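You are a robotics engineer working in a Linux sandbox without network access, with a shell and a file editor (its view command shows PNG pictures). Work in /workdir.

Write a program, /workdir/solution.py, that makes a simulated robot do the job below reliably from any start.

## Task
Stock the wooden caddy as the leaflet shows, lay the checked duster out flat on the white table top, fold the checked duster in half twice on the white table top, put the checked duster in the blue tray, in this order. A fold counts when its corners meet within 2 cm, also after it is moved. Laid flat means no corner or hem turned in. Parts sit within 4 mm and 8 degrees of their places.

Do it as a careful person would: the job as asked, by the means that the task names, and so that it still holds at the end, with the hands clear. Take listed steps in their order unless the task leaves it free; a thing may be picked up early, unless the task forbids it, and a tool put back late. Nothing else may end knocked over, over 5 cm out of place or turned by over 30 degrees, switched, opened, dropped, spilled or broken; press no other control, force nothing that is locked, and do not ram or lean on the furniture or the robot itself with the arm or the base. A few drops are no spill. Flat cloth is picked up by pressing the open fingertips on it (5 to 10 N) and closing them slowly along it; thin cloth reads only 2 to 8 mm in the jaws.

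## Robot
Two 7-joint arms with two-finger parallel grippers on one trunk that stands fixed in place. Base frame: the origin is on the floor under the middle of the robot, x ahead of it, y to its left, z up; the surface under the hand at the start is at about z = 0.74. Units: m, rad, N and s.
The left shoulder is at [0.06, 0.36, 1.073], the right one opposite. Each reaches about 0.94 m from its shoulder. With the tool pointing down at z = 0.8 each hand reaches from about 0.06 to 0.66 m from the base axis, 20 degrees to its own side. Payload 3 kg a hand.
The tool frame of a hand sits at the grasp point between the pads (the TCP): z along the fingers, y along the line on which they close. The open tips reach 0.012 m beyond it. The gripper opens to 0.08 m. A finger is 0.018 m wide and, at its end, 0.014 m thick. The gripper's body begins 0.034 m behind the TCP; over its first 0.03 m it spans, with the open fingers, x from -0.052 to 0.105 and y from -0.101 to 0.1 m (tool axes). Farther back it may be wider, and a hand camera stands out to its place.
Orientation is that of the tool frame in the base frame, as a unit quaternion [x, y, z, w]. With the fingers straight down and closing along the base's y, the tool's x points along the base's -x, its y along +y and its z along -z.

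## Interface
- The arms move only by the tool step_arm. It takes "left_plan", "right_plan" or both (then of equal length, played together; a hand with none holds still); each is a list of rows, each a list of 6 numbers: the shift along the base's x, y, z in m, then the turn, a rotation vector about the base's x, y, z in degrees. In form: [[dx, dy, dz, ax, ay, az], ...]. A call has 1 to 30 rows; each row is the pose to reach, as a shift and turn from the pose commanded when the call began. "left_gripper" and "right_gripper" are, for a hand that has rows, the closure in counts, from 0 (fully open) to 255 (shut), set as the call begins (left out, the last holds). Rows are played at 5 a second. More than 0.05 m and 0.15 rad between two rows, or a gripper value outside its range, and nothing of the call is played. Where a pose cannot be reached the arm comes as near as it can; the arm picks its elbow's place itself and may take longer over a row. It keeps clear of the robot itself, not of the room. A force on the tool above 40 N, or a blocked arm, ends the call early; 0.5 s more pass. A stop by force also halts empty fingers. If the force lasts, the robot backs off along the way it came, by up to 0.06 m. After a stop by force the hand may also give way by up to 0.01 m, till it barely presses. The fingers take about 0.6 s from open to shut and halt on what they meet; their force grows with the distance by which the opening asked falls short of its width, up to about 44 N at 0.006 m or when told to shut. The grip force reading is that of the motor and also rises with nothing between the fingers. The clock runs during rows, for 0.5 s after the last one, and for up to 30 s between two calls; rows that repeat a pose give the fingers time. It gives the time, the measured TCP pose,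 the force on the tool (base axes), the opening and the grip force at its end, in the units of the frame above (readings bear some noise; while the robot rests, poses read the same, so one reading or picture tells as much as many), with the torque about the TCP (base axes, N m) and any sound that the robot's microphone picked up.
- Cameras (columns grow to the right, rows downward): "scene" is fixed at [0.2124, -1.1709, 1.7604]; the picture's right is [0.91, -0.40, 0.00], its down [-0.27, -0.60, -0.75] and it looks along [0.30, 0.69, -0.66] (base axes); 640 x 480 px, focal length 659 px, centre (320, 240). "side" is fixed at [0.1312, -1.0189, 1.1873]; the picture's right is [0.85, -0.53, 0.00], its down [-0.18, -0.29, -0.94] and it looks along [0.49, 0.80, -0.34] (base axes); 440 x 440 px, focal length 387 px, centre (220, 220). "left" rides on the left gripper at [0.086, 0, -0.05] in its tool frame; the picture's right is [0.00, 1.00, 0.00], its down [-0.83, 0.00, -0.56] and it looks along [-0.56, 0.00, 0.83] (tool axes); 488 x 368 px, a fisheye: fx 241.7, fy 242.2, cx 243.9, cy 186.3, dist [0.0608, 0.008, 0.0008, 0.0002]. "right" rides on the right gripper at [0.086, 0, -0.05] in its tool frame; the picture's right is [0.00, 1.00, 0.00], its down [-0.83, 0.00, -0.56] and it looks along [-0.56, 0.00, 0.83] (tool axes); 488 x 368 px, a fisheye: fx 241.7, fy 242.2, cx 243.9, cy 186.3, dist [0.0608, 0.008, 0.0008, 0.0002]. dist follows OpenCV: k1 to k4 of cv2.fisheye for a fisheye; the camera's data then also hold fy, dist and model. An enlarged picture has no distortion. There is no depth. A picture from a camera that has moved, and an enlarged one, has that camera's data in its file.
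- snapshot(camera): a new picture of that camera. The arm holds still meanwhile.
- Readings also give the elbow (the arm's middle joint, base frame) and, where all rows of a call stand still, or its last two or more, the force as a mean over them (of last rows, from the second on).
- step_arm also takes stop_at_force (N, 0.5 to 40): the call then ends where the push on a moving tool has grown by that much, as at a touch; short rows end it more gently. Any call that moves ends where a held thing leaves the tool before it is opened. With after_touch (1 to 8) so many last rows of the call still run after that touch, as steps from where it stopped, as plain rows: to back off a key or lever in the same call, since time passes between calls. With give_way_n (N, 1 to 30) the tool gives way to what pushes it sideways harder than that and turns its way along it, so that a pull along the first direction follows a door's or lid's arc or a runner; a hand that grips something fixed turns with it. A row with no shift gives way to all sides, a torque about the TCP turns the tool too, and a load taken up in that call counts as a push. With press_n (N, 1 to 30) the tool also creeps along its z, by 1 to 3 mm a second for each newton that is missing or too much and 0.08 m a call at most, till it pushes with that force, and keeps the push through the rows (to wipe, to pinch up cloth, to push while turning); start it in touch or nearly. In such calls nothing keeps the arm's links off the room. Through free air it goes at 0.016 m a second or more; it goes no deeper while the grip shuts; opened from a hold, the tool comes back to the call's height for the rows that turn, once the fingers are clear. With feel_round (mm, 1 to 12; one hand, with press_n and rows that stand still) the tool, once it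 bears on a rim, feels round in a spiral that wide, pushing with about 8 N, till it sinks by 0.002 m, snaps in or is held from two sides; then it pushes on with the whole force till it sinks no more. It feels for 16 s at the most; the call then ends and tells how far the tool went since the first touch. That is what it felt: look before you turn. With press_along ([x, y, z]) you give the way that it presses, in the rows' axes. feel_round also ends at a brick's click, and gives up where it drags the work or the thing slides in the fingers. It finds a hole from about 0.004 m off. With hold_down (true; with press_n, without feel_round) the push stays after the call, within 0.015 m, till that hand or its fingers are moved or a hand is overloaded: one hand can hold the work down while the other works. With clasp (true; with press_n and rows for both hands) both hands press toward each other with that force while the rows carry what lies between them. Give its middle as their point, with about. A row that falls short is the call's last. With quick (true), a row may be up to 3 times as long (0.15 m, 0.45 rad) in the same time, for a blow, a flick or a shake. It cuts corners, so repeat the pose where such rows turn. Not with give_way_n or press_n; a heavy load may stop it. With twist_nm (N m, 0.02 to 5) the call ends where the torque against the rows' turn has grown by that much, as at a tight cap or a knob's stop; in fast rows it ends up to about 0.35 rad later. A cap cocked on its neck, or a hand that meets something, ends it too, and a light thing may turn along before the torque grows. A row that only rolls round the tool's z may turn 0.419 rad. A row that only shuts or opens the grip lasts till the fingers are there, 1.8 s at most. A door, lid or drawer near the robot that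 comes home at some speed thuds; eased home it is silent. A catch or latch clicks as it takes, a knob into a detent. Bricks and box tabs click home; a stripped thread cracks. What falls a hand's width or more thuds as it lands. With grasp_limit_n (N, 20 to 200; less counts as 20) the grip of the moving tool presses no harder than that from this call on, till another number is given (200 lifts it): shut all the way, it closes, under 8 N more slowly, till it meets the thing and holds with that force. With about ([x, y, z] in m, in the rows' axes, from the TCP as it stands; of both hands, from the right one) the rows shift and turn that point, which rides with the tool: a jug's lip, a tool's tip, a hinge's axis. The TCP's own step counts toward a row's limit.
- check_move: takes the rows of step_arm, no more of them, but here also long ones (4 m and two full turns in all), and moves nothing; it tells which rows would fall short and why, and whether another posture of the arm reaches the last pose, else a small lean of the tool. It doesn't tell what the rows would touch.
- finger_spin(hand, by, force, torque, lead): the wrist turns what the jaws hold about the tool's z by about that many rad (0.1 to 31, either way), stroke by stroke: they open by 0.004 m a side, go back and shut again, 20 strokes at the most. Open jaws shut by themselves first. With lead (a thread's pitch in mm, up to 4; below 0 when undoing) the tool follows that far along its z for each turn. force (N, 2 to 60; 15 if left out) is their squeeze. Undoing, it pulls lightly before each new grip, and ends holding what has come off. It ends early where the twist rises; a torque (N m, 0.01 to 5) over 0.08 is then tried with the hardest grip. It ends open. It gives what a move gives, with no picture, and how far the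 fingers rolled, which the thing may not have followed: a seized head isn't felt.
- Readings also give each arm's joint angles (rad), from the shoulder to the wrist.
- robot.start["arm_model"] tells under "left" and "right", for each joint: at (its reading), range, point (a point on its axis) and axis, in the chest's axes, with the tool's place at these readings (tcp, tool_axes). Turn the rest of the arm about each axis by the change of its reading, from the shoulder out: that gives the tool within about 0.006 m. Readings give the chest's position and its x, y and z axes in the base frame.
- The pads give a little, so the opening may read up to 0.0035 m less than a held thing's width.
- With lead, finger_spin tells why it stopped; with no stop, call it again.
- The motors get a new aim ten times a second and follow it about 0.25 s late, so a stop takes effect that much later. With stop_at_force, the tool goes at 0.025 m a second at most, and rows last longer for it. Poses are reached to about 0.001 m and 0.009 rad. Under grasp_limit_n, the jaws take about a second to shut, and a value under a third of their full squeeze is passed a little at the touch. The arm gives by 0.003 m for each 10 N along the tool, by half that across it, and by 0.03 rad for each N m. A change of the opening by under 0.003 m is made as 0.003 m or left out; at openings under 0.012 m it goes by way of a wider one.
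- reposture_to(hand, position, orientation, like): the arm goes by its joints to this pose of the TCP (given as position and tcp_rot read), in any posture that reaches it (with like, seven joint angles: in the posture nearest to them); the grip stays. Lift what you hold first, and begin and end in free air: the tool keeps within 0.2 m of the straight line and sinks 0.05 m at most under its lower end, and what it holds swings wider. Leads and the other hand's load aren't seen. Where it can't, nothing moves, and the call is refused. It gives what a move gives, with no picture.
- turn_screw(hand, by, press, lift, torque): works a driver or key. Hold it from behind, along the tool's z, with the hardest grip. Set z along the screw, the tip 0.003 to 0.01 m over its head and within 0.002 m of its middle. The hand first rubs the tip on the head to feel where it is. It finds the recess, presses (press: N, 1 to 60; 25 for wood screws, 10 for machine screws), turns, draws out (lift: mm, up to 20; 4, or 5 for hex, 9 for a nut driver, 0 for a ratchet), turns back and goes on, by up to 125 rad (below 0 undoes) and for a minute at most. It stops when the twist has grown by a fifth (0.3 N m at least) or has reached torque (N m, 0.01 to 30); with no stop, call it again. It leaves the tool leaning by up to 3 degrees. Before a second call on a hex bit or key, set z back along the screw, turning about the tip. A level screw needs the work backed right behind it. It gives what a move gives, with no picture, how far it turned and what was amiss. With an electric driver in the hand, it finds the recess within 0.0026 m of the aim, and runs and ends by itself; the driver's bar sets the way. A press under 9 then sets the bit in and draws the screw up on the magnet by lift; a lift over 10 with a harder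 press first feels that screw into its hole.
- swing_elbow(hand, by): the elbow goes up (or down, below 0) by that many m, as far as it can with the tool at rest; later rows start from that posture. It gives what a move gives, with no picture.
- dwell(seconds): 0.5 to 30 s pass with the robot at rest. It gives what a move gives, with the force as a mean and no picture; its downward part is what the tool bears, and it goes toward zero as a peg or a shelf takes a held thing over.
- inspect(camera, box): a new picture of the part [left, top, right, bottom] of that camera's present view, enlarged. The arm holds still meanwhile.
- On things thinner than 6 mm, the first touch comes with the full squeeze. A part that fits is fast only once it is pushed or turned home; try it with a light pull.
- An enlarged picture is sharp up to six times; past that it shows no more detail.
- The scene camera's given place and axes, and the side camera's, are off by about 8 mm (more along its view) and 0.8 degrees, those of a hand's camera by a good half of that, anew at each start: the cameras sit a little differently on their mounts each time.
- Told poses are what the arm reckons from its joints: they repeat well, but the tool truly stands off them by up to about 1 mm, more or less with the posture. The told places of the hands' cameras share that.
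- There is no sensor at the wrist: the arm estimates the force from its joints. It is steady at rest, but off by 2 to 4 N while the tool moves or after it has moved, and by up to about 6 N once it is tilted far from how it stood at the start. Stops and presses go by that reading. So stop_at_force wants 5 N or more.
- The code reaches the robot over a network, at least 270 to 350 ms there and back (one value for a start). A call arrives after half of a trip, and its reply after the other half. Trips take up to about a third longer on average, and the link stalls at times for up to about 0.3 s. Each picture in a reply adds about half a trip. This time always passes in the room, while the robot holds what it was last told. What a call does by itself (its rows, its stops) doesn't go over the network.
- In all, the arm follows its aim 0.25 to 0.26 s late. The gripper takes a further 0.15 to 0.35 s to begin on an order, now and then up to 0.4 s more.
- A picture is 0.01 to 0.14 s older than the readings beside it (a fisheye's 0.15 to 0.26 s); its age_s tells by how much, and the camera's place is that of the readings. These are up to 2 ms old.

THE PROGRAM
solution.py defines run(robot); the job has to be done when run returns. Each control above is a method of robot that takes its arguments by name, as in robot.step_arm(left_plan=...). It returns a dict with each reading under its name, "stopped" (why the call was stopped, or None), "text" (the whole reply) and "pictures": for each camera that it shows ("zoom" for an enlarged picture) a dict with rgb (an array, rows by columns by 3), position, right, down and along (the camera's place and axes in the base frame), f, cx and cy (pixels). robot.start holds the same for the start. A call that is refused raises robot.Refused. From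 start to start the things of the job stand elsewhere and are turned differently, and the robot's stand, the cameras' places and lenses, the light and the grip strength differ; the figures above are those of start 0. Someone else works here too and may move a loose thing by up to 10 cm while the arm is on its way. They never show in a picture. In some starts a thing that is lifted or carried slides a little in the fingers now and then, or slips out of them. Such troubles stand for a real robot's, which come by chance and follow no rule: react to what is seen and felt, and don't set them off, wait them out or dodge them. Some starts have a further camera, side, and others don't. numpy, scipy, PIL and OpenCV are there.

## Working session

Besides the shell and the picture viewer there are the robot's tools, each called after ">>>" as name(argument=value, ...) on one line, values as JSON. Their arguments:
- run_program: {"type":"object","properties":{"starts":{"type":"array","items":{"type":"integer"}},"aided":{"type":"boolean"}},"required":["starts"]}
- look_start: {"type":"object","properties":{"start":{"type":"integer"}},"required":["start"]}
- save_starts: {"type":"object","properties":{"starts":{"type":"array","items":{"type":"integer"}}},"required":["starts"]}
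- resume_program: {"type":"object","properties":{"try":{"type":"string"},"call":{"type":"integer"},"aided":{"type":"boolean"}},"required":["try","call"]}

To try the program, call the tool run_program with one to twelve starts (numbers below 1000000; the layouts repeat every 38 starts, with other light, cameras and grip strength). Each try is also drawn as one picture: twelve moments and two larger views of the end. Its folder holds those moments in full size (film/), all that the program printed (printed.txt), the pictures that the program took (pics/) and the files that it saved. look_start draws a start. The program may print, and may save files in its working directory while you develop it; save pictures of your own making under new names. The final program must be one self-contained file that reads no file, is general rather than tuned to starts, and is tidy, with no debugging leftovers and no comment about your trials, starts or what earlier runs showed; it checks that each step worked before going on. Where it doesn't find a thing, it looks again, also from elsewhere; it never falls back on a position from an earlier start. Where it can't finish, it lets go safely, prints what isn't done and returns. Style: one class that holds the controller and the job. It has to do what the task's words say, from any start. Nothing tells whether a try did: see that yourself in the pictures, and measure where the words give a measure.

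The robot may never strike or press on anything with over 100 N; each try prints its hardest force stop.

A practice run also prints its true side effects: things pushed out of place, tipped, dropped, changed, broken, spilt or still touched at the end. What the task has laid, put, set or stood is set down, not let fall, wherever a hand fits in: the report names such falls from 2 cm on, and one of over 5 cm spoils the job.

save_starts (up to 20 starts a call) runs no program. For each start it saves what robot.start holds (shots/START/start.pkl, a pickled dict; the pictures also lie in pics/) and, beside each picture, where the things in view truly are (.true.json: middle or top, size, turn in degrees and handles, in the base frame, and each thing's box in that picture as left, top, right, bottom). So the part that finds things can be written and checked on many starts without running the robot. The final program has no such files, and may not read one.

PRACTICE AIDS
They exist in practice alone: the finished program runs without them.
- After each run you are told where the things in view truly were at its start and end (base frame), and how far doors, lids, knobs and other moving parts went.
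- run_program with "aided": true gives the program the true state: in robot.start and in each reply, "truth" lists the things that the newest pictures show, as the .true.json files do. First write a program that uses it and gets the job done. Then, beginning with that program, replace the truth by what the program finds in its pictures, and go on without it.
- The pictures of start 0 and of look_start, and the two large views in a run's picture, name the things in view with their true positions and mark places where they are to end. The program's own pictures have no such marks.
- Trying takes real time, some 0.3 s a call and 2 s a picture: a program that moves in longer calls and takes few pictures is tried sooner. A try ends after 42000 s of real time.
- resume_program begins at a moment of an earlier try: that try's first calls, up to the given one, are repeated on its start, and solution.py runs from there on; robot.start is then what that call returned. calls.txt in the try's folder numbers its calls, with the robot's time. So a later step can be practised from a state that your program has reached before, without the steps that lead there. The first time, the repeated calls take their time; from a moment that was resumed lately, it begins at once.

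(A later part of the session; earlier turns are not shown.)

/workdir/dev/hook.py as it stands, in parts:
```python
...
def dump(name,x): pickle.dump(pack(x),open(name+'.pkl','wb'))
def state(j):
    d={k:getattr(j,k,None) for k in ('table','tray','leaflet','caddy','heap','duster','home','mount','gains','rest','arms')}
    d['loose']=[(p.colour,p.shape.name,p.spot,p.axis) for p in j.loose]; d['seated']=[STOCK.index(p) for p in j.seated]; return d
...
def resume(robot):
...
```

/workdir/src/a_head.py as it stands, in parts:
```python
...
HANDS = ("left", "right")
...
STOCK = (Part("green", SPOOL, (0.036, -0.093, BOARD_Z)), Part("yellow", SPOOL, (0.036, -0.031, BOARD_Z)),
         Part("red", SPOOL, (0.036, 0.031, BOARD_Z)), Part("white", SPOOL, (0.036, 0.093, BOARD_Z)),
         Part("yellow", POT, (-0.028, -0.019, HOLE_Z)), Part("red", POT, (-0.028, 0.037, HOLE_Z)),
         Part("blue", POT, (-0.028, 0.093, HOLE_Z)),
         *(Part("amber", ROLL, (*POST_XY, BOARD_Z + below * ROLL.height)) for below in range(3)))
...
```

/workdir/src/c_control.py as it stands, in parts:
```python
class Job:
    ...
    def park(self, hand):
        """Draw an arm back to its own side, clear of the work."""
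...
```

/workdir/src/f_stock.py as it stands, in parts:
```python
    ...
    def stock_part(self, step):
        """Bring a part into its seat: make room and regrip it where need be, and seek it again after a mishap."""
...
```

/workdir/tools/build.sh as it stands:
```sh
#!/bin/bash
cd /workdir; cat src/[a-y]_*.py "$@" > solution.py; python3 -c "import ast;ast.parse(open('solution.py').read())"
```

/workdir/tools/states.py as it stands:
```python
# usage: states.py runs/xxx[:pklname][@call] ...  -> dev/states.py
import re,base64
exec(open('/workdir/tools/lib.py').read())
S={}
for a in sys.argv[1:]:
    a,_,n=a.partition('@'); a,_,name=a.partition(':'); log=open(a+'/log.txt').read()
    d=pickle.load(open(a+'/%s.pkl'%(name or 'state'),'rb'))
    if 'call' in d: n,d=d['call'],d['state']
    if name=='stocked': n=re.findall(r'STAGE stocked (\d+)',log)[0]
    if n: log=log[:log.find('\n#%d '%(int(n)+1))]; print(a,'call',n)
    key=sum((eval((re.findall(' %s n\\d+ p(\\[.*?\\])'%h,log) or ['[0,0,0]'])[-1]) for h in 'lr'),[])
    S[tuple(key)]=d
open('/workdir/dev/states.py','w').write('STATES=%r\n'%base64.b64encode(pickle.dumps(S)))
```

```bash
cd /workdir && cat src/g_look.py src/h_cloth.py
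```

```text
    # ------------------------------------------------------------ seeing the duster

    def on_fittings(self, view):
        """The pixels of a view that the stocked caddy and the leaflet take up."""
        return covered(view, [hull_of_block(block(self.caddy, BOARD_HALF, POST_Z))]) | self.on_leaflet(view)

    def duster_outline(self, views):
        """The duster's outline (anticlockwise, a point every 2 mm) in views, and whether the last shows it whole."""
        raster = level_grid(self.table, 0.8, 0.002, TABLE_Z + 0.002)
        layers = []
        for view in views:
            layer = sample(view, raster, np.where(self.on_fittings(view), np.float32("nan"), redness(view["image"])))
            layer[unit(view["frame"][:3, 3] - raster)[..., 2] < 0.55] = np.nan
            layers.append(layer - np.nanpercentile(layer[within(self.table, TABLE_HALF, raster) & (layer > -0.1)], 35))
        red = np.fmin.reduce(layers)
        checks = cv2.morphologyEx(np.uint8(red > 0.09), cv2.MORPH_OPEN, disc(1))
        border = largest_patch(checks, 12)
        if len(border[0]) < 130:
            return None, False
        return evenly(raster[border][:, :2], 0.002), not ndimage.maximum_filter(np.isnan(layers[-1]), 11)[border].any()

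    @staticmethod
    def sharpen(view, outline):
        """An outline drawn anew from an enlarged view, in which even the cream checks are warmer than the table."""
        raster = level_grid(outline.mean(0), 0.36, 0.0015, TABLE_Z + 0.002)
        red, green, blue = np.moveaxis(np.log(sample(view, raster, cv2.GaussianBlur(view["image"], (0, 0), 1.2)) + 8), -1, 0)
        inside = cv2.fillPoly(np.zeros(red.shape, np.uint8), [np.int32((outline - raster[0, 0, :2]) / 0.0015)], 1)
        near, tones = cv2.dilate(inside, disc(13)) > 0, np.nan_to_num(np.dstack([red - blue, -green]))
        tones -= np.median(tones[~near & (red > 4.4)], 0)
        bare = np.float32(~near & (np.abs(tones) < [0.08, 0.4]).all(-1))[..., None].repeat(2, -1)
        tones -= cv2.GaussianBlur(tones * bare, (0, 0), 12) / (cv2.GaussianBlur(bare, (0, 0), 12) + 1e-3)
        warmth, shade = np.moveaxis(tones, -1, 0)
        warm = warmth > np.maximum(0.3 * cv2.dilate(warmth, disc(3)), np.maximum(0.35 * shade, 0.035))
        cloth = cv2.morphologyEx(np.uint8(np.where(np.isnan(red), inside, near & warm)), cv2.MORPH_OPEN, disc(1))
        cloth = np.uint8(ndimage.binary_propagation(cloth & inside, mask=cloth))
        return evenly(raster[largest_patch(cloth, 8)][:, :2], 0.002)

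    def see_duster(self, aside=0.0):
        """The duster's outline, seen from above where it last lay or, failing that, sought over the whole table.

        aside turns the camera, for a second opinion.
        """
        views, outline = [], None
        for turn, beyond in ((0.0, 0.04), (0.0, 0.07), (-0.8, 0.04), (0.8, 0.0), (-1.4, 0.07)):
            yaw = self.table[2] + turn + aside
            view = self.look_at(self.duster + beyond * heading(yaw), 0.47, slant=0.15 + 2 * beyond, yaw=yaw)
            views += [] if view is None else [view]
            outline, whole = self.duster_outline(views) if views else (None, False)
            if outline is None:
                outline, whole = self.duster_outline(self.survey(0.05 * turn))[0], False
            if outline is not None:
                self.duster = (outline.min(0) + outline.max(0)) / 2
            if whole:
                views = [self.enlarge(view, at_height(self.duster, TABLE_Z), length(outline - self.duster).max() + 0.02)]
                outline = self.sharpen(views[0], outline)
                break
        if outline is None:
            raise RuntimeError("the duster was not found")
        self.note_duster(views, outline)
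        self.duster_view = views[-1]
        return outline

    # ------------------------------------------------------------ handling cloth

    def free_room(self, points, overhang=0.0):
        """How far points lie from the things on the table and from its edge, which they may pass by overhang."""
        raster = level_grid(self.table, 0.85, 0.005, TABLE_Z)[..., :2]
        things = [block(self.tray, TRAY_HALF, TABLE_Z), *self.obstacles()]
        room = np.min([(TABLE_HALF + overhang - np.abs(to_local(self.table, raster))).min(-1),
                       *(side_gap(thing, raster) for thing in things)], 0)
        cells = np.moveaxis((points - raster[0, 0]) / 0.005, -1, 0)[::-1]
        return ndimage.map_coordinates(room, cells, order=1, cval=-1)

    def work_spot(self, left=0.0, clear=0.42):
        """The middle of the room for the duster: before the robot or to the left of that, but clear of the caddy."""
        along = min(to_local(self.table, [0.55, left])[1], to_local(self.table, self.caddy)[1] - clear)
        return to_base(self.table, [-0.18, along])

    def reaching(self, hand, position, yaw, lean):
        """A tool pose that leans toward yaw by lean, tilted outward or inward as far as the arm needs."""
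        shoulder = self.arms[hand]["points"][0]
        for tilt in np.arange(0.0, 0.9, 0.06) * np.sign(length(position[:2] - shoulder[:2]) - 0.45):
            pose = tool_pose(position, yaw, lean * heading(yaw) + tilt * unit(position[:2] - shoulder[:2]))
            hub, fingers = transform(pose, [0, 0, -0.207]) - shoulder, pose[:3, 2]
            if 0.23 < length(hub - 0.088 * unit(hub - fingers * (hub @ fingers))) < 0.695:
                break
        return pose

    def plan_pinches(self, tracks, opening, leaning=np.inf, pressed=(0,)):
        """Plan for hands to come down on the first place of their tracks, follow them and rise from the last.

        A track's rows are x, y, yaw and z; the jaws close across the yaw. A hand may lean in the first rows.
        In the pressed rows its fingertips are level, and its arm is stretched far enough to press gently.
        """
        choices = {}
        for hand, track in tracks.items():
            if pressed and length(track[0, :2] - self.arms[hand]["points"][0, :2]) < PRESS_REACH:
                return None
            choices[hand] = []
            for flip, lean in grid([0.0, np.pi], [0.0, 0.2, -0.2, 0.4, -0.4, 0.6]):
                path = [self.reaching(hand, row[[0, 1, 3]], row[2] + flip, lean * (k < leaning)) for k, row in enumerate(track)]
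                path = [shifted(pose, 0.035 * abs(pose[2, 1])) for pose in path]
                for k in pressed:
                    path[k] = tool_pose(track[k, [0, 1, 3]], track[k, 2] + flip, lean * heading(track[k, 2] + flip))
                choices[hand].append((2 * abs(lean) + 20 * abs(path[0][2, 1]),
                                      [shifted(path[0], HOVER), *path, shifted(path[-1], HOVER)]))
        return self.plan(choices, opening, 0.005)

    def follow(self, plan, first, last, step, **options):
        """Take the hands through a stretch of their planned paths."""
        return self.move({hand: way["path"][first:last] for hand, way in plan.items()}, step, **options)

    def nudge(self, shifts, step=0.01, **options):
        """Shift hands, each by its own level vector and, if a third number is given, upward."""
        return self.move({hand: [shifted(self.aim[hand], sum(shift[2:]), shift)] for hand, shift in shifts.items()},
                         step, **options)

    def bear_down(self, hands):
        """Feel gently for the cloth and press the fingertips on it. Returns whether all hands found it.

        Fingers chatter where they press hard on thin cloth, and jam on the bare table, so they keep just off that.
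        """
        shifts = {}
        for hand in hands:
            self.nudge({hand: (0, 0, -0.012)}, 0.0015, stop_at_force=5)
            *slopes, height = np.abs(self.pose(hand)[2])
            thickness = height - np.dot(slopes, [0.009, self.opening(hand) / 2, 0.012]) - TABLE_Z
            shifts[hand] = (0, 0, 0.0008 if thickness < 0.0007 else -min(0.0008 + 0.35 * thickness, 0.003))
        self.nudge(shifts, settle=2)
        if max(shifts.values())[2] > 0: print("Trouble bare")
        return all(up < 0 for _, _, up in shifts.values())

    def ease_off(self, hands):
        """Take the push off the fingertips."""
        self.nudge(dict.fromkeys(hands, (0, 0, 0.009)), 0.02, settle=2)
        self.aim.update({hand: self.pose(hand) for hand in hands})

    def slide(self, plan, opening):
        """Press the fingertips on the duster and slide it slowly as planned, or as far as it goes easily. Gives its turn."""
        self.come_down(plan, opening)
        if self.bear_down(plan):
            if self.move({hand: [shifted(pose, self.aim[hand][2, 3] - pose[2, 3]) for pose in way["path"][2:-1]]
                       for hand, way in plan.items()}, 0.005, stop_at_force=25): print("Trouble slide stopped")
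        self.ease_off(plan)
        self.withdraw(plan)
        return next(turn_between(way["path"][1], self.aim[hand])[2] for hand, way in plan.items())

    def come_down(self, plan, opening):
        """Bring the open fingers down to the first place of a plan."""
        self.take_up(plan)
        self.move({hand: [way["path"][0], *(shifted(way["path"][1], up) for up in (0.014, 0.005, 0.0))]
                   for hand, way in plan.items()}, 0.025, opening=opening)

    def take_hold(self, plan, opening):
        """Come down round a rigid thing as planned and shut the jaws on it. Tells whether they got there."""
        self.take_up(plan)
        self.move({hand: [way["path"][0], shifted(way["path"][1], 0.03)] for hand, way in plan.items()}, opening=opening)
        if self.follow(plan, 1, 2, 0.005, stop_at_force=8):
            return False
        self.set_jaws(plan, 0.0, grasp_limit_n=200)
        return True

    def pinch(self, plan, opening):
        """Pinch up cloth where a plan comes down. A hand that misses it tries once more, with its jaws wider."""
        self.come_down(plan, opening)
        self.gather(plan)
        for hand in plan:
            if self.opening(hand) < THINNEST:
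                print("Trouble repinch")
                self.set_jaws([hand], WIDE_SPAN)
                self.gather([hand])
        self.check_hold(plan)

    def gather(self, hands):
        """Press the open fingertips on the cloth just under them and shut them along it."""
        self.bear_down(hands)
        if self.set_jaws(hands, 0.0, grasp_limit_n=200, stop_at_force=30):
            self.set_jaws(hands, 0.0)
        self.ease_off(hands)

    def check_hold(self, hands):
        """Make sure that hands have cloth in their jaws."""
        if min(map(self.opening, hands)) < THINNEST:
            raise RuntimeError("it is not in the fingers")

    def withdraw(self, hands):
        """Raise hands off the cloth, and a little apart if they are two."""
        middle = np.mean([self.aim[hand][:2, 3] for hand in hands], 0)
        self.move({hand: [shifted(self.aim[hand], 0.7 * HOVER),
                          shifted(self.aim[hand], HOVER, 0.025 * unit(self.aim[hand][:2, 3] - middle))] for hand in hands}, 0.025, exact=False)

    def let_go(self, hands, opening):
        """Open the jaws and rise."""
        self.set_jaws(hands, opening)
        self.move({hand: [shifted(self.aim[hand], HOVER)] for hand in hands}, 0.025, exact=False)

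    def put_down(self):
        """After a mishap, bring what the hands still hold well over the table, lower it and let go."""
        hands = [hand for hand in HANDS if self.opening(hand) < 0.02 or self.aim[hand][2, 3] < CARRY_Z]
        if any(THINNEST < self.opening(hand) < 0.02 for hand in hands):
            spots = np.array([self.aim[hand][:3, 3] for hand in hands])
            inward = max(0.2 - TABLE_HALF[0] - to_local(self.table, spots)[:, 0].max(), 0) * heading(self.table[2])
            low = PINCH_Z + 0.03 if self.free_room(spots[:, :2] + inward, 0.2).min() > 0.1 else CARRY_Z
            sink = max(spots[:, 2].min() - low, -0.01)
            with suppress(RuntimeError):
                self.move({hand: [shifted(self.aim[hand], 0.01), *(shifted(self.aim[hand], up, inward) for up in (0.01, -sink))]
                           for hand in hands}, 0.025)
        for hand in hands:
            with suppress(RuntimeError):
                self.let_go([hand], TIP_SPAN)

    def lay_track(self, hold, end, hang, kind, heights):
        """Rows of x, y, yaw and z along which cloth is lifted at hold and drawn out flat to end.

        Either its tail is set on the table, or all of it is lowered before the table and drawn "in" over the edge.
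        heights tell how far it rises straight up, how high it is drawn along and how high that ends.
        """
        rise, low, last = heights
        if kind == "in":
            edge = to_local(self.table, end)[0] + TABLE_HALF[0]
            slope = [(edge + 0.05, hang + 0.015), (edge + 0.05, low + 0.02), (edge, low), (0.05, low)]
        else:
            landed = (hang - 0.065, hang - 0.035) if kind == "out" else (0.6 * hang + 0.7 * DRAG, 0.7 * hang)
            slope = [(hang + DRAG, hang + 0.015), landed, (0.13, 0.11), (0.06, 0.05)]
        aloft = hold + (to_base(end, [-slope[0][0], 0.0, end[2]]) - hold) * [[0.0] * 3, [0.25, 0.25, 0.6], [0.6, 0.6, 1.0]]
        return np.array([*([*place, PINCH_Z + up + 0.015] for place, up in zip(aloft, (rise, (rise + 2 * hang) / 3, hang))),
                         *([*to_base(end, [-back, 0.0, end[2]]), PINCH_Z + up] for back, up in (*slope, (0.005, low), (0.0, last)))])

    def lay_ends(self, grip, hang, width, kind, goal):
        """The places to which a grip may draw cloth, and how ill each suits for room, reach and its goal.

        It is drawn "in" over the table's edge, "out" till its leading hem has passed the edge, or just "on" the table.
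        """
        depth, spares, yaws = {"in": (hang + EDGE_GAP, np.arange(-0.03, 0.14, 0.01), [0]),
                               "out": (-0.015, np.zeros(1), [180]),
                               "on": (0.04, np.arange(0.0, 0.5, 0.02), range(-180, 180, 10))}[kind]
        ends = self.on_table(depth + spares - TABLE_HALF[0], np.arange(-0.6, 0.6, 0.02), np.radians(yaws))
        cloth = grid(np.linspace(-hang - DRAG - 0.1 * (kind == "out"), 0.03, 8), np.linspace(-0.5, 0.5, 7) * width)
        room = self.free_room(to_base(ends[:, None], cloth), kind != "on").reshape(-1, 8, 7)
        costs = 2 * np.exp(-room[:, 1:].min((1, 2)) / 0.025) + 3 * length(to_base(ends, [-0.45 * hang, 0.0]) - goal)
        spares = to_local(self.table, ends)[:, 0] + TABLE_HALF[0] - depth
        costs += np.exp(-room.min((1, 2)) / 0.03) * (kind != "in") + np.maximum(5 * spares, -15 * spares) * (kind != "on")
        for (hand, pinch), (back, least, most) in itertools.product(grip.items(), (
                (0.0, 0.25, 0.815), (hang - INSET, 0.42, 0.9), (hang + DRAG, 0.25, 0.9))):
            arm = to_base(ends, pinch[:2] - [back, 0]) - self.arms[hand]["points"][0, :2]
            costs += 30 * ((length(arm) - 0.7).clip(0) ** 2 + (least - length(arm)).clip(0) + (length(arm) > most))
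            if len(grip) == 2:
                askew = wrap(ends[:, 2] + bearing(pinch[:2]) - bearing(arm))
                costs += 100 * (0.12 + 0.2 * back - SIDE[hand] * 2 * length(pinch[:2]) * askew).clip(0) ** 2
        return ends, costs

    def plan_lay(self, grips, hang, width, opening, heights, goal=None):
        """Plan to lift cloth and draw it out flat where there is most room. Gives the cost, the plan and its end.

        grips are the (hold, grip, kinds) to choose from: the hold (x, y, yaw, z) faces the way the cloth is to be
        drawn, the grip gives each hand's pinch (x, y, yaw) in its frame, and kinds tells what each kind of lay costs.
        """
        options = []
        for hold, grip, kinds in grips:
            start = self.plan_pinches(tracks_of(grip, hold[None]), opening)
            for kind in kinds if start else ():
                ends, costs = self.lay_ends(grip, hang, width, kind, self.work_spot() if goal is None else goal)
                facing = bearing(grip["left"][:2]) - np.pi / 2 if len(grip) == 2 else -hold[2]
                turns = wrap(ends[:, 2] + facing) - wrap(hold[2] + facing)
                costs += kinds[kind] + 0.15 * np.abs(turns) + self.cost_of(start)
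                for _ in range(6 if kind == "on" else 3):
                    best = costs.argmin()
                    end = np.r_[ends[best, :2], hold[2] + turns[best]]
                    tracks = tracks_of(grip, np.vstack([hold, self.lay_track(hold[:3], end, hang, kind, heights)]))
                    options += [(costs[best], end, tracks, np.inf, kind), (costs[best] + 2, end, tracks, 3, kind)]
                    costs[length(ends[:, :2] - ends[best, :2]) + 0.15 * np.abs(turns - turns[best]) < 0.055] = np.inf
        for cost, end, tracks, leaning, kind in sorted(options, key=lambda option: option[0])[:20]:
            plan = cost < 25 and self.plan_pinches(tracks, opening, leaning)
            if plan:
                print("  lay", round(cost, 2), *tracks, end, kind, leaning, round(self.cost_of(plan), 1))
                return cost, plan, end
        raise RuntimeError("the hands cannot lay it out")
```

```bash
cd /workdir && cat src/i_flat.py src/j_fold.py
```

```text
    # ------------------------------------------------------------ laying the duster flat

    def trail(self, tips, span):
        """Lift the duster by one tip (or, at need, its middle), so that it untwists, and trail it out on the table."""
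        places = [(to_base(tip[:3], [-0.04, 0.0, tip[2]]), 0.7 * rank) for rank, tip in enumerate(tips[:3])]
        grips = [(np.array([*place, PINCH_Z + 0.01]), {hand: np.zeros(3)}, {"on": cost})
                 for place, cost in (*places, ([*self.duster, np.pi / 2], 8.0)) for hand in HANDS]
        _, plan, end = self.plan_lay(grips, LONGEST_HANG, 0.14, span, (LONGEST_HANG, 0.05, 0.02))
        print("  act tr")
        self.pinch(plan, span)
        self.follow(plan, 2, 6, 0.03, settle=6)
        self.follow(plan, 6, -1, 0.025)
        self.duster = to_base(end, [-0.2, 0.0])
        self.let_go(plan, TIP_SPAN)

    def plan_spread(self, hold, span):
        """Plan to lay the duster out from a hold. A whole hem is let go beyond the edge, where it cannot turn in."""
        grips = []
        for way, back in itertools.product((1, -1), (False, True)):
            place, grip = self.ridge_grip(*hold.spots[::way])
            if back:
                place[2], grip = wrap(place[2] + np.pi), {hand: -pinch for hand, pinch in grip.items()}
            grips.append((place, grip, {"out": 0.0, "in": 5.0, "on": 7.0} if hold.opened else {"in": 0.0, "on": 2.0}))
        width = max(length(hold.spots[0] - hold.spots[1]) + 2 * INSET, 2 * DUSTER_HALF[1])
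        return self.plan_lay(grips, hold.hang, width, span, (0.08, 0.04, 0.012))

    def pull_taut(self, plan, station, end):
        """Draw the hands apart till the cloth between them is taut, and widen the rest of their plan to match."""
        across = unit(self.aim["left"][:2, 3] - self.aim["right"][:2, 3])
        shifts = {}
        for hand in HANDS:
            arm = self.aim[hand][:2, 3] - self.arms[hand]["points"][0, :2]
            shifts[hand] = 0.06 * SIDE[hand] * across
            shifts[hand] *= length(arm + shifts[hand]) < max(0.72, length(arm) + 0.005)
        if self.nudge(shifts, 0.005, stop_at_force=5):
            self.nudge({hand: -0.006 * SIDE[hand] * across for hand in HANDS})
        self.check_hold(HANDS)
        print("  taut %.3f" % length(self.aim["left"][:2, 3] - self.aim["right"][:2, 3]))
        balls, choices = self.gripper_balls(TIP_SPAN), []
        for aside in np.arange(-0.08, 0.09, 0.02):
            paths = {hand: [shifted(pose, 0.0, (self.aim[hand] - way["path"][station])[:2, 3] + aside * leftward(heading(end[2])))
                            for pose in way["path"]] for hand, way in plan.items()}
            centres = np.array([transform(pose, balls[:, :3]) for path in paths.values() for pose in path[station:]])
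            choices.append((min((gap(self.obstacles(), centres) - balls[:, 3]).min(), 0.01) - 0.01 * abs(aside), paths))
        for hand, path in max(choices, key=lambda choice: choice[0])[1].items():
            plan[hand]["path"] = path

    def spread(self, hold, plan, end, span):
        """Lift the duster with both hands as planned, pull it taut between them and draw it out on the table."""
        print("  act %s%.1f" % ("W" if hold.opened else "H", hold.merit), end)
        self.pinch(plan, span)
        self.follow(plan, 2, 6, 0.03, settle=2)
        self.pull_taut(plan, 5, end)
        self.note_hang()
        self.follow(plan, 6, -3, 0.025)
        self.follow(plan, -3, -1, 0.01)
        self.duster = to_base(end, [-hold.hang / 2, 0.0])
        self.let_go(plan, TIP_SPAN)

    def plan_slide(self, outline):
        """If the duster hangs open over the table's edge, a plan to press on its far corners and slide it in."""
        depths, widths = (to_local(self.table, outline) + [TABLE_HALF[0], 0.0]).T
        across = widths[depths > 0.6 * depths.max()]
        if depths.min() > 0.006 or depths.max() < 0.13 or np.ptp(across) < 0.29:
            return None
        for back in (0.06, 0.04, 0.1, 0.14):
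            tracks, full = {}, 2 * DUSTER_HALF[int(np.ptp(across) > 0.36)]
            for hand, side in SIDE.items():
                along = (across.min() + across.max()) / 2 + side * max(np.ptp(across) / 2 - 0.05, 0.115)
                depth = depths[np.abs(widths - along) < 0.01].max()
                shift = np.clip(full + EDGE_GAP - depth, 0.02, 0.13)
                rows = np.array([[0.0, 0.0, 0.0], [shift, 0.003 * side, 0.0]]) + [depth - back - TABLE_HALF[0], along, self.table[2]]
                tracks[hand] = np.c_[to_base(self.table, rows), [PINCH_Z + 0.008] * 2]
            inset = min(length(outline - track[0, :2]).min() for track in tracks.values())
            plan = inset > 0.025 and self.plan_pinches(tracks, SLIDE_SPAN, pressed=(0, 1))
            if plan and self.free_room(outline + shift * heading(self.table[2]), 1).min() > 0.005:
                return plan
        return None

    def open_up(self, outline, marks, held, stuck, misses, chance):
        """Lift the duster and lay it down more open. What hung free the last time is better than the spots held.

        If that left it stuck, it is best taken crosswise now. After misses the jaws open wider, a little aside.
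        chance tells how much of the choice is left to the dice.
        """
        def doubt(spots):
            alike = (unit(spots[0] - spots[-1]) @ unit(held[0] - held[-1])) ** 2 if held and stuck else 0.0
            return sum(length(spots - spot).min() < 0.07 for spot in held) ** 2 + 6 * alike + chance * self.dice.random()

        best, most, span = None, 0.3, RETRY_SPANS[misses % len(RETRY_SPANS)]
        aside = self.dice.uniform(-0.006, 0.006, (2, 2)) * min(misses, 2)
        holds = [hold._replace(merit=hold.merit - 0.16 * (doubt(hold.spots) - chance / 2), spots=hold.spots + aside)
                 for hold in holds_of(self.duster_view, outline, marks, self.table) if not self.folded]
        print("  holds", *["%.2f%s" % (hold.merit, "W" * int(hold.opened)) for hold in holds])
        for hold in sorted(holds, key=lambda hold: -hold.merit):
            if hold.merit > most + 0.1:
                with suppress(RuntimeError):
                    cost, *how = self.plan_spread(hold, span)
                    if hold.merit - 0.08 * cost > most:
                        best, most = (hold, *how), hold.merit - 0.08 * cost
        if best is not None:
            self.spread(*best, span)
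        else:
            tips = sorted(tips_of(outline), key=lambda tip: tip[3] + doubt(tip[None, :2]) - 10 * length(tip[:2] - self.duster))
            self.trail(tips, FULL_OPEN if self.folded else span)
        self.folded = False

    def lay_flat(self):
        """Open the duster up till it lies flat."""
        held, misses, slides, share = [], 0, 0, 0.0
        for attempt in range(self.rounds):
            outline = self.see_duster()
            marks, inward = hem_marks(self.duster_view, outline), slides < 3 and self.plan_slide(outline)
            slides = slides + 1 if inward else 0
            stuck, share = 0.7 < share_open(outline) < share + 0.03, share_open(outline)
            if not inward and lies_flat(outline, marks, 0.0005 * max(attempt - 8, 0)):
                print("  flat True")
                return
            try:
                if inward:
                    print("  act sl")
                    self.slide(inward, SLIDE_SPAN)
                else:
                    self.open_up(outline, marks, held, stuck, misses, 2 * misses + min(0.04 * attempt ** 2, 8))
                held, misses = [pose[:2, 3] for pose in self.aim.values() if pose[2, 3] < CARRY_Z + HOVER and not inward], 0
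            except RuntimeError as trouble:
                print(f"Trouble in laying the duster out: {trouble}")
                self.put_down()
                misses += 1
        raise RuntimeError("it would not lie flat")

    # ------------------------------------------------------------ folding

    @staticmethod
    def ridge_grip(left, right):
        """The hold and the grip of two hands that pinch up one ridge at two spots."""
        ahead = unit(leftward(right - left))
        return (np.array([*(left + right) / 2, bearing(ahead), PINCH_Z + 0.007]),
                {hand: np.array([0.0, SIDE[hand] * length(left - right) / 2, np.pi / 2]) for hand in HANDS})

    def see_edge(self, outline):
        """Correct the table's place by where the last view of the duster shows its near edge."""
        widths = to_local(self.table, self.duster)[1] + np.arange(-0.3, 0.3, 0.005)
        points = at_height(grid([-TABLE_HALF[0]], widths), 0.0)
        points = points[length(to_base(self.table, points[:, :2])[:, None] - outline).min(1) > 0.015]
        pose, share = fit_edges(self.duster_view, np.stack([points, points + [0, 0.001, 0]], 1),
                                upright(at_height(self.table, TABLE_Z), self.table[2]), [0.01, 0, 0, 0, 0, 0.01], (9, 5, 3))
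        print("  edge", to_local(self.table, pose[:2, 3])[0], bearing(pose[:2, 0]) - self.table[2], share)
        if share > 0.5:
            self.table = np.array([*pose[:2, 3], bearing(pose[:2, 0])])

    def see_sheet(self, half, facing=0.0, slack=0.015):
        """The duster's corners, anticlockwise from the far left one as one faces a yaw.

        It must be a neat sheet of these half sides, give or take slack.
        """
        for aside in (0.0, 0.4, -0.4):
            outline = self.see_duster(aside)
            self.see_edge(outline)
            corners = corners_of(outline, half)
            excess = length(corners - np.roll(corners, -1, 0)) - np.tile(2 * half, 2)
            print("  excess", excess * 1000)
            if np.abs(excess - 0.003).max() < slack:
                return np.roll(corners, 2 * ((corners[0] - corners[1]) @ heading(facing) < 0), 0)
        raise RuntimeError("its corners are not where they belong")

    def plan_shove(self, start, goal, half):
        """Plan to press on a sheet and slide it from one place to another, on a bow that keeps it off other things.

        One hand turns the folded duster; a larger sheet takes both.
        """
        turn, (along, across) = wrap(goal[2] - start[2]), np.maximum(half - 0.05, 0.085)
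        shares = np.linspace(0, 1, 2 + int(abs(turn) / 0.2))[:, None]
        bows = grid([0.0, -0.06, -0.12], [0.0, -0.06, 0.06, -0.12, 0.12, -0.2], [0.0])[:, None]
        ways = (start + shares * [*(goal - start)[:2], turn]
                + to_base([0, 0, self.table[2]], bows + [half[1], 0, 0]) * np.sqrt(shares - shares ** 2))
        room = self.free_room(to_base(ways[:, 1:, None], along_sides(rectangle(half))), 1).min((1, 2))
        pairs = [[(back * along, side * across, np.pi / 2) for side in (1, -1)] for back in (-1, -0.6, -0.3, 0) if abs(turn) < 0.4]
        pairs += [[(share * along, 0, 0), (-other * along, 0, 0)] for share, other in grid([1, 0.6], [1, 0.6])]
        grips = [dict(zip(HANDS, np.array(pair[::way]))) for pair in pairs for way in (1, -1)]
        if half.max() < DUSTER_HALF[1]:
            grips = [{hand: np.array([0, 0, yaw])} for yaw in (0.0, 0.7, -0.7) for hand in HANDS]
        options = []
        for (rank, grip), (places, cost) in itertools.product(enumerate(grips), zip(ways, length(bows[:, 0]) - 8 * room.clip(None, 0.03))):
            tracks = tracks_of(grip, np.c_[places, np.full(len(places), PINCH_Z + 0.009)])
            stretch = max(length(track[:, :2] - self.arms[hand]["points"][0, :2]).max() for hand, track in tracks.items())
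            if len(grip) == 1 or (tracks["left"] - tracks["right"])[:, 1].mean() > 0:
                options.append((0.1 * rank + cost + 4 * max(stretch - 0.79, 0), tracks))
        plans = (self.plan_pinches(tracks, FULL_OPEN, pressed=range(len(shares)))
                 for _, tracks in sorted(options, key=lambda option: option[0]))
        return next(filter(None, plans), None)

    def hook_places(self, corners):
        """The places on the table's edge at which the two hands take the near side of a sheet."""
        return self.on_table([-TABLE_HALF[0]], to_local(self.table, corners[1:3])[:, 1] + [-HOOK_INSET, HOOK_INSET], [0.0])

    def plan_hook(self, corners, tracks, draw=0.0, rise=0.0):
        """Plan to hook up the near side of a sheet, higher by rise if it is thick, draw it out and follow tracks."""
        choices = {hand: [] for hand in HANDS}
        for hand, place in zip(HANDS, self.hook_places(corners)):
            for yaw, lean in grid([-np.pi / 2, np.pi / 2], np.arange(-3, 4) * 0.2):
                slant = HOOK_TILT * heading(place[2]) + lean * heading(place[2] + yaw)
                hook = [tool_pose(at_height(to_base(place, [depth, 0.0]), TABLE_Z + rise + up), place[2] + yaw, slant)
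                        for depth, up in (*HOOK_TRACK, HOOK_TRACK[-1] - [draw, 0])]
                carry = [self.reaching(hand, row[[0, 1, 3]], row[2] + yaw, lean) for row in tracks[hand]]
                choices[hand].append((2 * abs(lean) + 4 * lean ** 2, hook + carry))
        return self.plan(choices, FULL_OPEN, 0.0, swings=(0.0, -0.5, 0.5, -1.0, 1.0, -1.4, 1.4))

    def plan_fold(self, corners, stagger=(0.0, 0.0)):
        """Plan to hook up a sheet's near hem at the table's edge, carry it over and lay it on the far one, off by stagger.

        If the far hem is hard to reach, the hands first draw the sheet a way off the table.
        """
        along, aside = (to_local(self.table, corners[::3]) - to_local(self.table, corners[1:3])).mean(0)
        excess = length(corners[::3] - [self.arms[hand]["points"][0, :2] for hand in HANDS]).max() - FOLD_REACH
        for draw in dict.fromkeys(np.clip([excess, max(excess, 0.0) + 0.04, max(excess, 0.0) + 0.08, 1.0, 0.0], 0.0, 0.35 * along)):
            tracks = {}
            for hand, place, far in zip(HANDS, self.hook_places(corners), corners[::3]):
                way = np.array([to_local(place, far)[0] - HOOK_DEPTH, aside]) + stagger
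                tracks[hand] = np.array([[*to_base(place, share * way + [more - draw, 0.0]), place[2], PINCH_Z + up] for share, more, up in (
                    (0, 0.04, 0.035), (0.5, 0.0, 0.5 * way[0] + 0.003), (1, -0.03, 0.04), (1, 0.0, 0.01), (1, 0.035, 0.011), (1, 0.035, HOVER))])
            plan = self.plan_hook(corners, tracks, draw)
            if plan:
                self.draw = draw
                return plan
        return None

    def fold_spot(self, half):
        """A place for a sheet of these half sides, its near hem just over the table's edge, at which the hands can fold it."""
        middle, spots = max(to_local(self.table, self.work_spot(clear=0.36))[1], -0.15), {}
        for place in self.on_table([half[0] - OVERHANG - TABLE_HALF[0]], middle + SIDESTEPS, [0.0]):
            corners = to_base(place, rectangle(half))
            plan = self.free_room(along_sides(corners), 1).min() > 0.02 and self.plan_fold(corners)
            if plan:
                spots[self.cost_of(plan)] = place
                if min(spots) < 1.6:
                    break
        if not spots:
            raise RuntimeError("there is no place at which the hands can fold it")
        return spots[min(spots)]

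    def line_up(self, half, goal, turn=0.0):
        """Slide the duster, a sheet of these half sides, till its near hem lies just over the table's edge. Gives its corners.

        turn tells about how far it has to be turned for that.
        """
        facing = goal[2] - turn
        for attempt in range(7):
            corners = self.see_sheet(half, facing)
            misses = to_local(goal, corners[1:3])[:, 0] + half[0]
            print("  overhangs", (OVERHANG - misses) * 1000)
            if np.abs(misses).max() < 0.002 + 0.0003 * attempt and length(corners.mean(0) - goal[:2]) < 0.015:
                return corners
            facing = bearing(leftward(corners[2] - corners[1]))
            start = to_base([*corners[1:3].mean(0), facing], [half[0], 0.0, facing])
            facing += self.slide(self.cheapest([self.plan_shove(start, goal, half)]), FULL_OPEN)
            self.duster = goal[:2]
        raise RuntimeError("it would not lie along the table's edge")

    def drift(self, corners, drawn):
        """The pose by which a sheet's far end has strayed, as the hands see it, from where a level shift would take it."""
        place = np.array([*corners[::3].mean(0), self.table[2]])
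        spots = at_height(grid(np.arange(-0.09, 0.035, 0.006), np.arange(-0.19, 0.19, 0.006)), TABLE_Z + 0.004)
        before = np.clip(redness(sample(self.duster_view, to_base(place, spots))), 0, 0.6)
        layers = [(view, np.where(self.on_fittings(view), np.float32("nan"), np.clip(redness(view["image"]), 0, 0.6)))
                  for view in map(self.look, HANDS)]

        def likeness(places, _):
            now = [sample(view, to_base(places[:, None], spots), layer) for view, layer in layers]
            return np.nansum((np.array(now) - 0.2) * (before - np.nanmean(before)), 0)

        place[:2] += drawn
        offsets = np.linspace(-0.04, 0.04, 11)
        found, marks = best_place(likeness, place + grid(offsets, offsets, np.linspace(-0.15, 0.15, 7)), 0.008, 0.0005, 0.16)
        print("  drift", to_local(place, found) * 1000, round(found[2] - place[2], 3), marks.mean() / np.nanvar(before))
        return upright(at_height(found, 0.0), found[2]) @ np.linalg.inv(upright(at_height(place, 0.0), place[2]))

    def take_hem(self, half, goal, planner, thickness):
        """Line a sheet up at a goal, lift its near hem with the outer fingers and shut the jaws on at least that thickness.

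        planner gives the plan for the sheet's corners. Returns both.
        """
        for farther in (0.0, 0.002, 0.004):
            corners = self.line_up(half, to_base(goal, [-farther, 0.0, goal[2]]), 0.7)
            plan = self.cheapest([planner(corners)])
            self.take_up(plan)
            self.note_fold("start", plan)
            self.follow(plan, 0, 2, 0.015, opening=FULL_OPEN)
            self.follow(plan, 2, 5, 0.004)
            for k, opening in enumerate(np.linspace(FULL_OPEN, 0.0, 5)[1:], 5):
                self.follow(plan, k, k + 1, 0.003, opening=opening, grasp_limit_n=200)
            self.nudge(dict.fromkeys(plan, (*0.008 * heading(goal[2]), 0.012)), 0.005, settle=1)
            self.note_fold("shut", plan)
            if min(map(self.opening, HANDS)) > thickness:
                return corners, plan
            print("Trouble hook missed")
            self.follow(plan, 8, 9, 0.005)
            self.set_jaws(plan, 0.03)
            self.nudge(dict.fromkeys(plan, -0.035 * heading(self.table[2])), exact=False)
            self.withdraw(plan)
        raise RuntimeError("its hem could not be taken")

    def leave_hem(self, plan):
        """Open the jaws and draw the lower fingers out from under a hem, as the end of a plan has it."""
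        self.note_fold("over", plan)
        self.set_jaws(plan, 0.03)
        self.follow(plan, -2, -1, 0.01, exact=False)
        self.withdraw(plan)

    def fold(self, half, thickness, stagger):
        """Fold the duster, a sheet of these half sides and at least this thickness, across its length."""
        goal = self.fold_spot(half)
        corners, plan = self.take_hem(half, goal, lambda seen: self.plan_fold(seen, stagger), thickness)
        self.folded = True
        self.follow(plan, 9, 10, 0.01)
        self.note_fold("drawn", plan)
        self.follow(plan, 10, 12, 0.012)
        drift = self.drift(corners, (plan["left"]["path"][9] - plan["left"]["path"][8])[:2, 3])
        for way in plan.values():
            way["path"] = list(drift @ way["path"])
        self.note_fold("apex", plan)
        self.follow(plan, 11, -2, 0.012, exact=False)
        self.duster = np.mean([self.aim[hand][:2, 3] for hand in HANDS], 0) - 0.4 * half[0] * heading(goal[2])
        self.leave_hem(plan)

    def check_folds(self, slack):
        """The corners of the twice folded duster, whose outline and stripes must show that its layers lie square."""
        corners = self.see_sheet(QUARTER_HALF, slack=0.0085 + slack)
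        ends = 0.4 * (corners + np.roll(corners, 1, 0)) + 0.2 * corners.mean(0)
        print("  weave", [abs(stripes_along(self.duster_view, *ends[k::2])) for k in range(2)])
        if min(abs(stripes_along(self.duster_view, *ends[k::2])) for k in range(2)) < 0.8 - 40 * slack:
            raise RuntimeError("its layers lie askew")
        return corners

    # ------------------------------------------------------------ the tray

    def plan_drag(self, goal):
        """Plan to take the tray by one of its walls and draw it to a place."""
        start, self.tray = self.tray, None
        rows = np.array([[*place, TABLE_Z + TRAY_HEIGHT - 0.008]
                         for place in (start, (*goal[:2], start[2] + wrap(2 * (goal[2] - start[2])) / 2))])
        plans = [self.plan_pinches(tracks_of({hand: np.array([*heading(way) * (TRAY_HALF - 0.002), way + np.pi / 2])},
                                             rows), 0.04, pressed=())
                 for hand in HANDS for way in np.arange(0, 4, 1 + within(start, TRAY_HALF, self.duster)) * np.pi / 2]
        self.tray = start
        return self.cheapest(plans)

    def see_tray(self):
        """Find the tray anew, from close by or, failing that, over the whole table."""
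        view = self.look_at(self.tray, 0.36, slant=0.15)
        if not (view is not None and self.find_tray([view]) or self.find_tray(self.survey())):
            raise RuntimeError("the tray was not found")

    def drag_tray(self, goal):
        """Draw the tray over the table to a place, and see that it stands there."""
        for _ in range(4):
            if length(self.tray[:2] - goal[:2]) < 0.015 and abs(wrap(2 * (self.tray[2] - goal[2]))) < 0.2:
                return
            plan = self.plan_drag(goal)
            if self.take_hold(plan, 0.04):
                self.follow(plan, 2, 3, 0.02)
                self.tray = goal
            self.let_go(plan, 0.04)
            self.see_tray()
        raise RuntimeError("the tray would not go to its place")

    def plan_stow(self, corners, tray):
        """Plan to hook up the folded duster by its hems, carry it hanging and trail it out in a tray."""
        places, yaw = self.hook_places(corners), self.table[2]
        start, end = places.mean(0), [*tray[:2], yaw + wrap(2 * (tray[2] - yaw)) / 2]
        rows = [[*to_base(place, [ahead, 0.0, place[2]]), PINCH_Z + up] for place, ahead, up in (
            (start, 0.03, 0.04), (start, 0.09, 0.12), (start, 0.11, 0.19), (end, 0.11, 0.19), (end, 0.11, 0.155),
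            (end, 0.005, 0.048), (end, -0.045, 0.015), (end, -0.08, 0.016), (end, -0.08, HOVER))]
        grip = {hand: np.r_[to_local(start, place), 0.0] for hand, place in zip(HANDS, places)}
        now, self.tray = self.tray, tray
        plan = self.plan_hook(corners, tracks_of(grip, np.array(rows)), rise=0.003)
        self.tray = now
        return plan

    def stow_spots(self):
        """Places side by side for the folded duster and the tray, at which the hands can put the one in the other."""
        middle = to_local(self.table, self.work_spot(0.12, 0.28))[1]
        for along in middle + SIDESTEPS:
            place = self.on_table([QUARTER_HALF[0] - OVERHANG - 0.003 - TABLE_HALF[0]], [along], [0.0])[0]
            corners = to_base(place, rectangle(QUARTER_HALF))
            for tray in self.on_table([TRAY_HALF[0] + 0.01 - TABLE_HALF[0]], [along - 0.25], [0.0, -0.15]):
                if min(side_gap(thing, along_sides(corners)).min() for thing in self.caddy_obstacles(None)) > 0.02 and self.plan_stow(corners, tray):
                    return place, tray
        raise RuntimeError("the hands cannot reach into the tray")

    def stow(self):
        """Turn the folded duster's hems to the table's edge, draw the tray up beside it and put it in."""
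        goal, tray = self.stow_spots()
        self.line_up(QUARTER_HALF, goal, np.pi)
        self.drag_tray(tray)
        print("READY")
        _, plan = self.take_hem(QUARTER_HALF, goal, lambda seen: self.plan_stow(seen, self.tray), FOURFOLD)
        self.follow(plan, 10, 13, 0.012)
        self.note_fold("hang", plan)
        self.follow(plan, 13, 14, 0.02, settle=5)
        self.check_hold(plan)
        self.follow(plan, 14, -2, 0.012)
        self.duster = self.tray[:2]
        self.leave_hem(plan)
```

```bash
cd /workdir && sed -i "s/if name=='stocked': n=/if name=='stocked' and not n: n=/" tools/states.py && ls runs | grep -E "^10[17]_start(196|215|247)" && for r in runs/101_start196 runs/101_start215 runs/107_start247; do grep -n "FAILED" -B3 $r/log.txt | cut -c1-200; done
cat > dev/s1.py <<'EOF'
def run(robot):
    job=resume(robot); job.rounds=30; job.draw=0
    try:
        for step in STOCK[len(job.seated):]:
            print('STEP',step.colour,step.shape.name); job.stock_part(step)
        print('STAGE stocked',job.ncall)
        for h in HANDS: job.park(h)
    except Exception: traceback.print_exc(file=sys.stdout)
    dump('state',state(job))
EOF
python3 tools/states.py runs/101_start196:stocked@86 runs/101_start215:stocked@177 runs/107_start247:stocked@163 && tools/build.sh dev/hook.py dev/states.py dev/s1.py
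```

```text
101_start196
101_start215
107_start247
99-#86 152.5/187 insp left  
100-  STRAY TRUTH [([0.808, 0.446, 0.761], 90)]
101-  stray [0.8084 0.4467 0.7604] [-0.9562  0.2922 -0.019 ] [0.9639 0.9638 0.9635 0.9635]
102:STAGE stock FAILED the red spool: no hand can get at it
216-#176 335.0/471 step  l n3 p[0.7093, 0.2077, 0.8796] f[-2.3, -0.6, -1.1] w0.0646  
217-#177 335.0/472 snap left  
218-  sits [0.3403 0.4094] 0.3875 1.0
219:STAGE stock FAILED the amber tape roll: no hand can get at it
203-#163 284.1/356 insp left  
204-  STRAY TRUTH [([0.676, 0.679, 0.758], 88)]
205-  stray [0.6754 0.6852 0.7512] [-0.8645  0.5022  0.0227] [0.959  0.9586 0.9526 0.9438]
206:STAGE stock FAILED the blue pot: no hand can get at it
runs/101_start196 call 86
runs/101_start215 call 177
runs/107_start247 call 163
```

>>> resume_program(try="101_start196", call=86, aided=true)

```text
start 196: the program ran to its end; ended at 588 s after 233 calls; force stops 0; side effects: none; picture: runs/109_start196/film.png
truly, at the start (base frame, m): wooden caddy middle [0.797, 0.242, 0.78], turned -114.0 degrees; white sleeving spool middle [0.643, 0.431, 0.762], turned 37.0 degrees; red sleeving spool middle [0.745, 0.462, 0.762], turned 94.0 degrees; yellow sleeving spool middle [0.65, 0.327, 0.762], turned 153.0 degrees; green sleeving spool middle [0.518, 0.115, 0.762], turned -50.0 degrees; blue terminal pot middle [0.597, 0.028, 0.764], turned -111.0 degrees; red terminal pot middle [0.58, 0.345, 0.764], turned 80.0 degrees; yellow terminal pot middle [0.594, 0.519, 0.764], turned 92.0 degrees; amber tape roll middle [0.663, 0.513, 0.749], turned -104.0 degrees; amber tape roll middle [0.524, 0.45, 0.749], turned 89.0 degrees; amber tape roll middle [0.869, 0.447, 0.749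], turned -120.0 degrees; checked duster middle [0.609, -0.221, 0.764], its own corners [[0.525, -0.134, 0.748], [0.611, -0.207, 0.741], [0.711, -0.264, 0.741], [0.538, -0.256, 0.741]], 19% lying open; white table top top [0.724, -0.159, 0.74], turned -101.0 degrees; tray top [0.526, -0.473, 0.744], turned -91.0 degrees
truly, at the end (base frame, m): wooden caddy middle [0.799, 0.239, 0.78], turned -116.0 degrees; white sleeving spool middle [0.872, 0.306, 0.78], turned 1.0 degrees; red sleeving spool middle [0.844, 0.252, 0.78], turned -132.0 degrees; yellow sleeving spool middle [0.817, 0.197, 0.78], turned 91.0 degrees; green sleeving spool middle [0.79, 0.141, 0.78], turned -61.0 degrees; blue terminal pot middle [0.815, 0.336, 0.77], turned -71.0 degrees; red terminal pot middle [0.79, 0.286, 0.77], turned 64.0 degrees; yellow terminal pot middle [0.765, 0.235, 0.77], turned -28.0 degrees; amber tape roll middle [0.733, 0.173, 0.786], turned -175.0 degrees; amber tape roll middle [0.731, 0.174, 0.767], turned 58.0 degrees; amber tape roll middle [0.733, 0.173, 0.805], turned -137.0 degrees; checked duster middle [0.609, -0.221, 0.764], its own corners [[0.525, -0.134, 0.748], [0.611, -0.207, 0.741], [0.711, -0.264, 0.741], [0.538, -0.256, 0.741]], 19% lying open; white table top top [0.724, -0.159, 0.74], turned -101.0 degrees; tray top [0.526, -0.473, 0.744], turned -91.0 degrees; blue tray middle [0.526, -0.473, 0.757], turned -91.0 degrees
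```

>>> resume_program(try="101_start215", call=177, aided=true)

```text
start 215: the program ran to its end; ended at 386 s after 22 calls; force stops 0; side effects: none; picture: runs/110_start215/film.png
truly, at the start (base frame, m): wooden caddy middle [0.764, 0.286, 0.78], turned -102.0 degrees; white sleeving spool middle [0.666, 0.43, 0.762], turned -86.0 degrees; red sleeving spool middle [0.597, 0.498, 0.762], turned -122.0 degrees; yellow sleeving spool middle [0.583, -0.024, 0.762], turned -106.0 degrees; green sleeving spool middle [0.57, 0.089, 0.762], turned -25.0 degrees; blue terminal pot middle [0.86, 0.171, 0.764], turned 77.0 degrees; red terminal pot middle [0.51, 0.043, 0.764], turned -11.0 degrees; yellow terminal pot middle [0.536, 0.299, 0.764], turned 30.0 degrees; amber tape roll middle [0.57, 0.412, 0.749], turned -75.0 degrees; amber tape roll middle [0.627, 0.306, 0.749], turned -178.0 degrees; amber tape roll middle [0.801, 0.46, 0.749], turned 1.0 degrees; checked duster middle [0.567, -0.226, 0.768], its own corners [[0.545, -0.119, 0.745], [0.584, -0.207, 0.741], [0.616, -0.284, 0.744], [0.518, -0.203, 0.78]], 14% lying open; white table top top [0.705, -0.161, 0.74], turned -105.0 degrees; tray top [0.558, -0.495, 0.744], turned -134.0 degrees; blue tray middle [0.558, -0.495, 0.757], turned -134.0 degrees
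truly, at the end (base frame, m): wooden caddy middle [0.754, 0.242, 0.78], turned -107.0 degrees; white sleeving spool middle [0.815, 0.319, 0.78], turned -101.0 degrees; red sleeving spool middle [0.796, 0.261, 0.78], turned -86.0 degrees; yellow sleeving spool middle [0.779, 0.203, 0.78], turned -71.0 degrees; green sleeving spool middle [0.761, 0.144, 0.78], turned 1.0 degrees; blue terminal pot middle [0.754, 0.34, 0.77], turned -1.0 degrees; red terminal pot middle [0.738, 0.286, 0.77], turned 110.0 degrees; yellow terminal pot middle [0.721, 0.232, 0.77], turned -50.0 degrees; amber tape roll middle [0.699, 0.167, 0.786], turned 115.0 degrees; amber tape roll middle [0.697, 0.167, 0.767], turned -179.0 degrees; amber tape roll middle [0.699, 0.168, 0.805], turned -28.0 degrees; checked duster middle [0.567, -0.226, 0.768], its own corners [[0.545, -0.119, 0.745], [0.584, -0.207, 0.741], [0.616, -0.284, 0.744], [0.518, -0.203, 0.78]], 14% lying open; white table top top [0.705, -0.161, 0.74], turned -105.0 degrees; tray top [0.558, -0.495, 0.744], turned -134.0 degrees; blue tray middle [0.558, -0.495, 0.757], turned -134.0 degrees
```

>>> resume_program(try="107_start247", call=163, aided=true)

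```text
start 247: the program ran to its end; ended at 551 s after 143 calls; force stops 1, the hardest at 40 N; side effects: none; picture: runs/111_start247/film.png
truly, at the start (base frame, m): wooden caddy middle [0.649, 0.294, 0.78], turned -70.0 degrees; white sleeving spool middle [0.325, 0.57, 0.762], turned -113.0 degrees; red sleeving spool middle [0.481, 0.516, 0.762], turned -131.0 degrees; yellow sleeving spool middle [0.523, 0.145, 0.762], turned 12.0 degrees; green sleeving spool middle [0.37, 0.363, 0.762], turned -136.0 degrees; blue terminal pot middle [0.622, 0.49, 0.764], turned -106.0 degrees; red terminal pot middle [0.503, 0.038, 0.764], turned 35.0 degrees; yellow terminal pot middle [0.709, 0.566, 0.764], turned -168.0 degrees; amber tape roll middle [0.399, 0.476, 0.749], turned -63.0 degrees; amber tape roll middle [0.483, 0.401, 0.749], turned 34.0 degrees; amber tape roll middle [0.58, 0.612, 0.749], turned 24.0 degrees; checked duster middle [0.697, 0.031, 0.766], its own corners [[0.566, 0.029, 0.752], [0.695, 0.033, 0.741], [0.796, 0.018, 0.741], [0.636, -0.039, 0.746]], 17% lying open; white table top top [0.752, 0.035, 0.74], turned -78.0 degrees; tray top [0.757, -0.388, 0.744], turned -60.0 degrees
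truly, at the end (base frame, m): wooden caddy middle [0.649, 0.292, 0.78], turned -72.0 degrees; white sleeving spool middle [0.654, 0.39, 0.78], turned -4.0 degrees; red sleeving spool middle [0.673, 0.331, 0.78], turned -152.0 degrees; yellow sleeving spool middle [0.692, 0.273, 0.78], turned 86.0 degrees; green sleeving spool middle [0.712, 0.215, 0.78], turned -138.0 degrees; blue terminal pot middle [0.594, 0.372, 0.77], turned -112.0 degrees; red terminal pot middle [0.61, 0.318, 0.77], turned 45.0 degrees; yellow terminal pot middle [0.629, 0.266, 0.77], turned 136.0 degrees; amber tape roll middle [0.645, 0.197, 0.786], turned -83.0 degrees; amber tape roll middle [0.645, 0.199, 0.767], turned 14.0 degrees; amber tape roll middle [0.644, 0.198, 0.805], turned -95.0 degrees; checked duster middle [0.697, 0.031, 0.766], its own corners [[0.566, 0.029, 0.752], [0.695, 0.033, 0.741], [0.796, 0.018, 0.741], [0.636, -0.039, 0.746]], 17% lying open; white table top top [0.752, 0.035, 0.74], turned -78.0 degrees; tray top [0.757, -0.388, 0.744], turned -60.0 degrees
```

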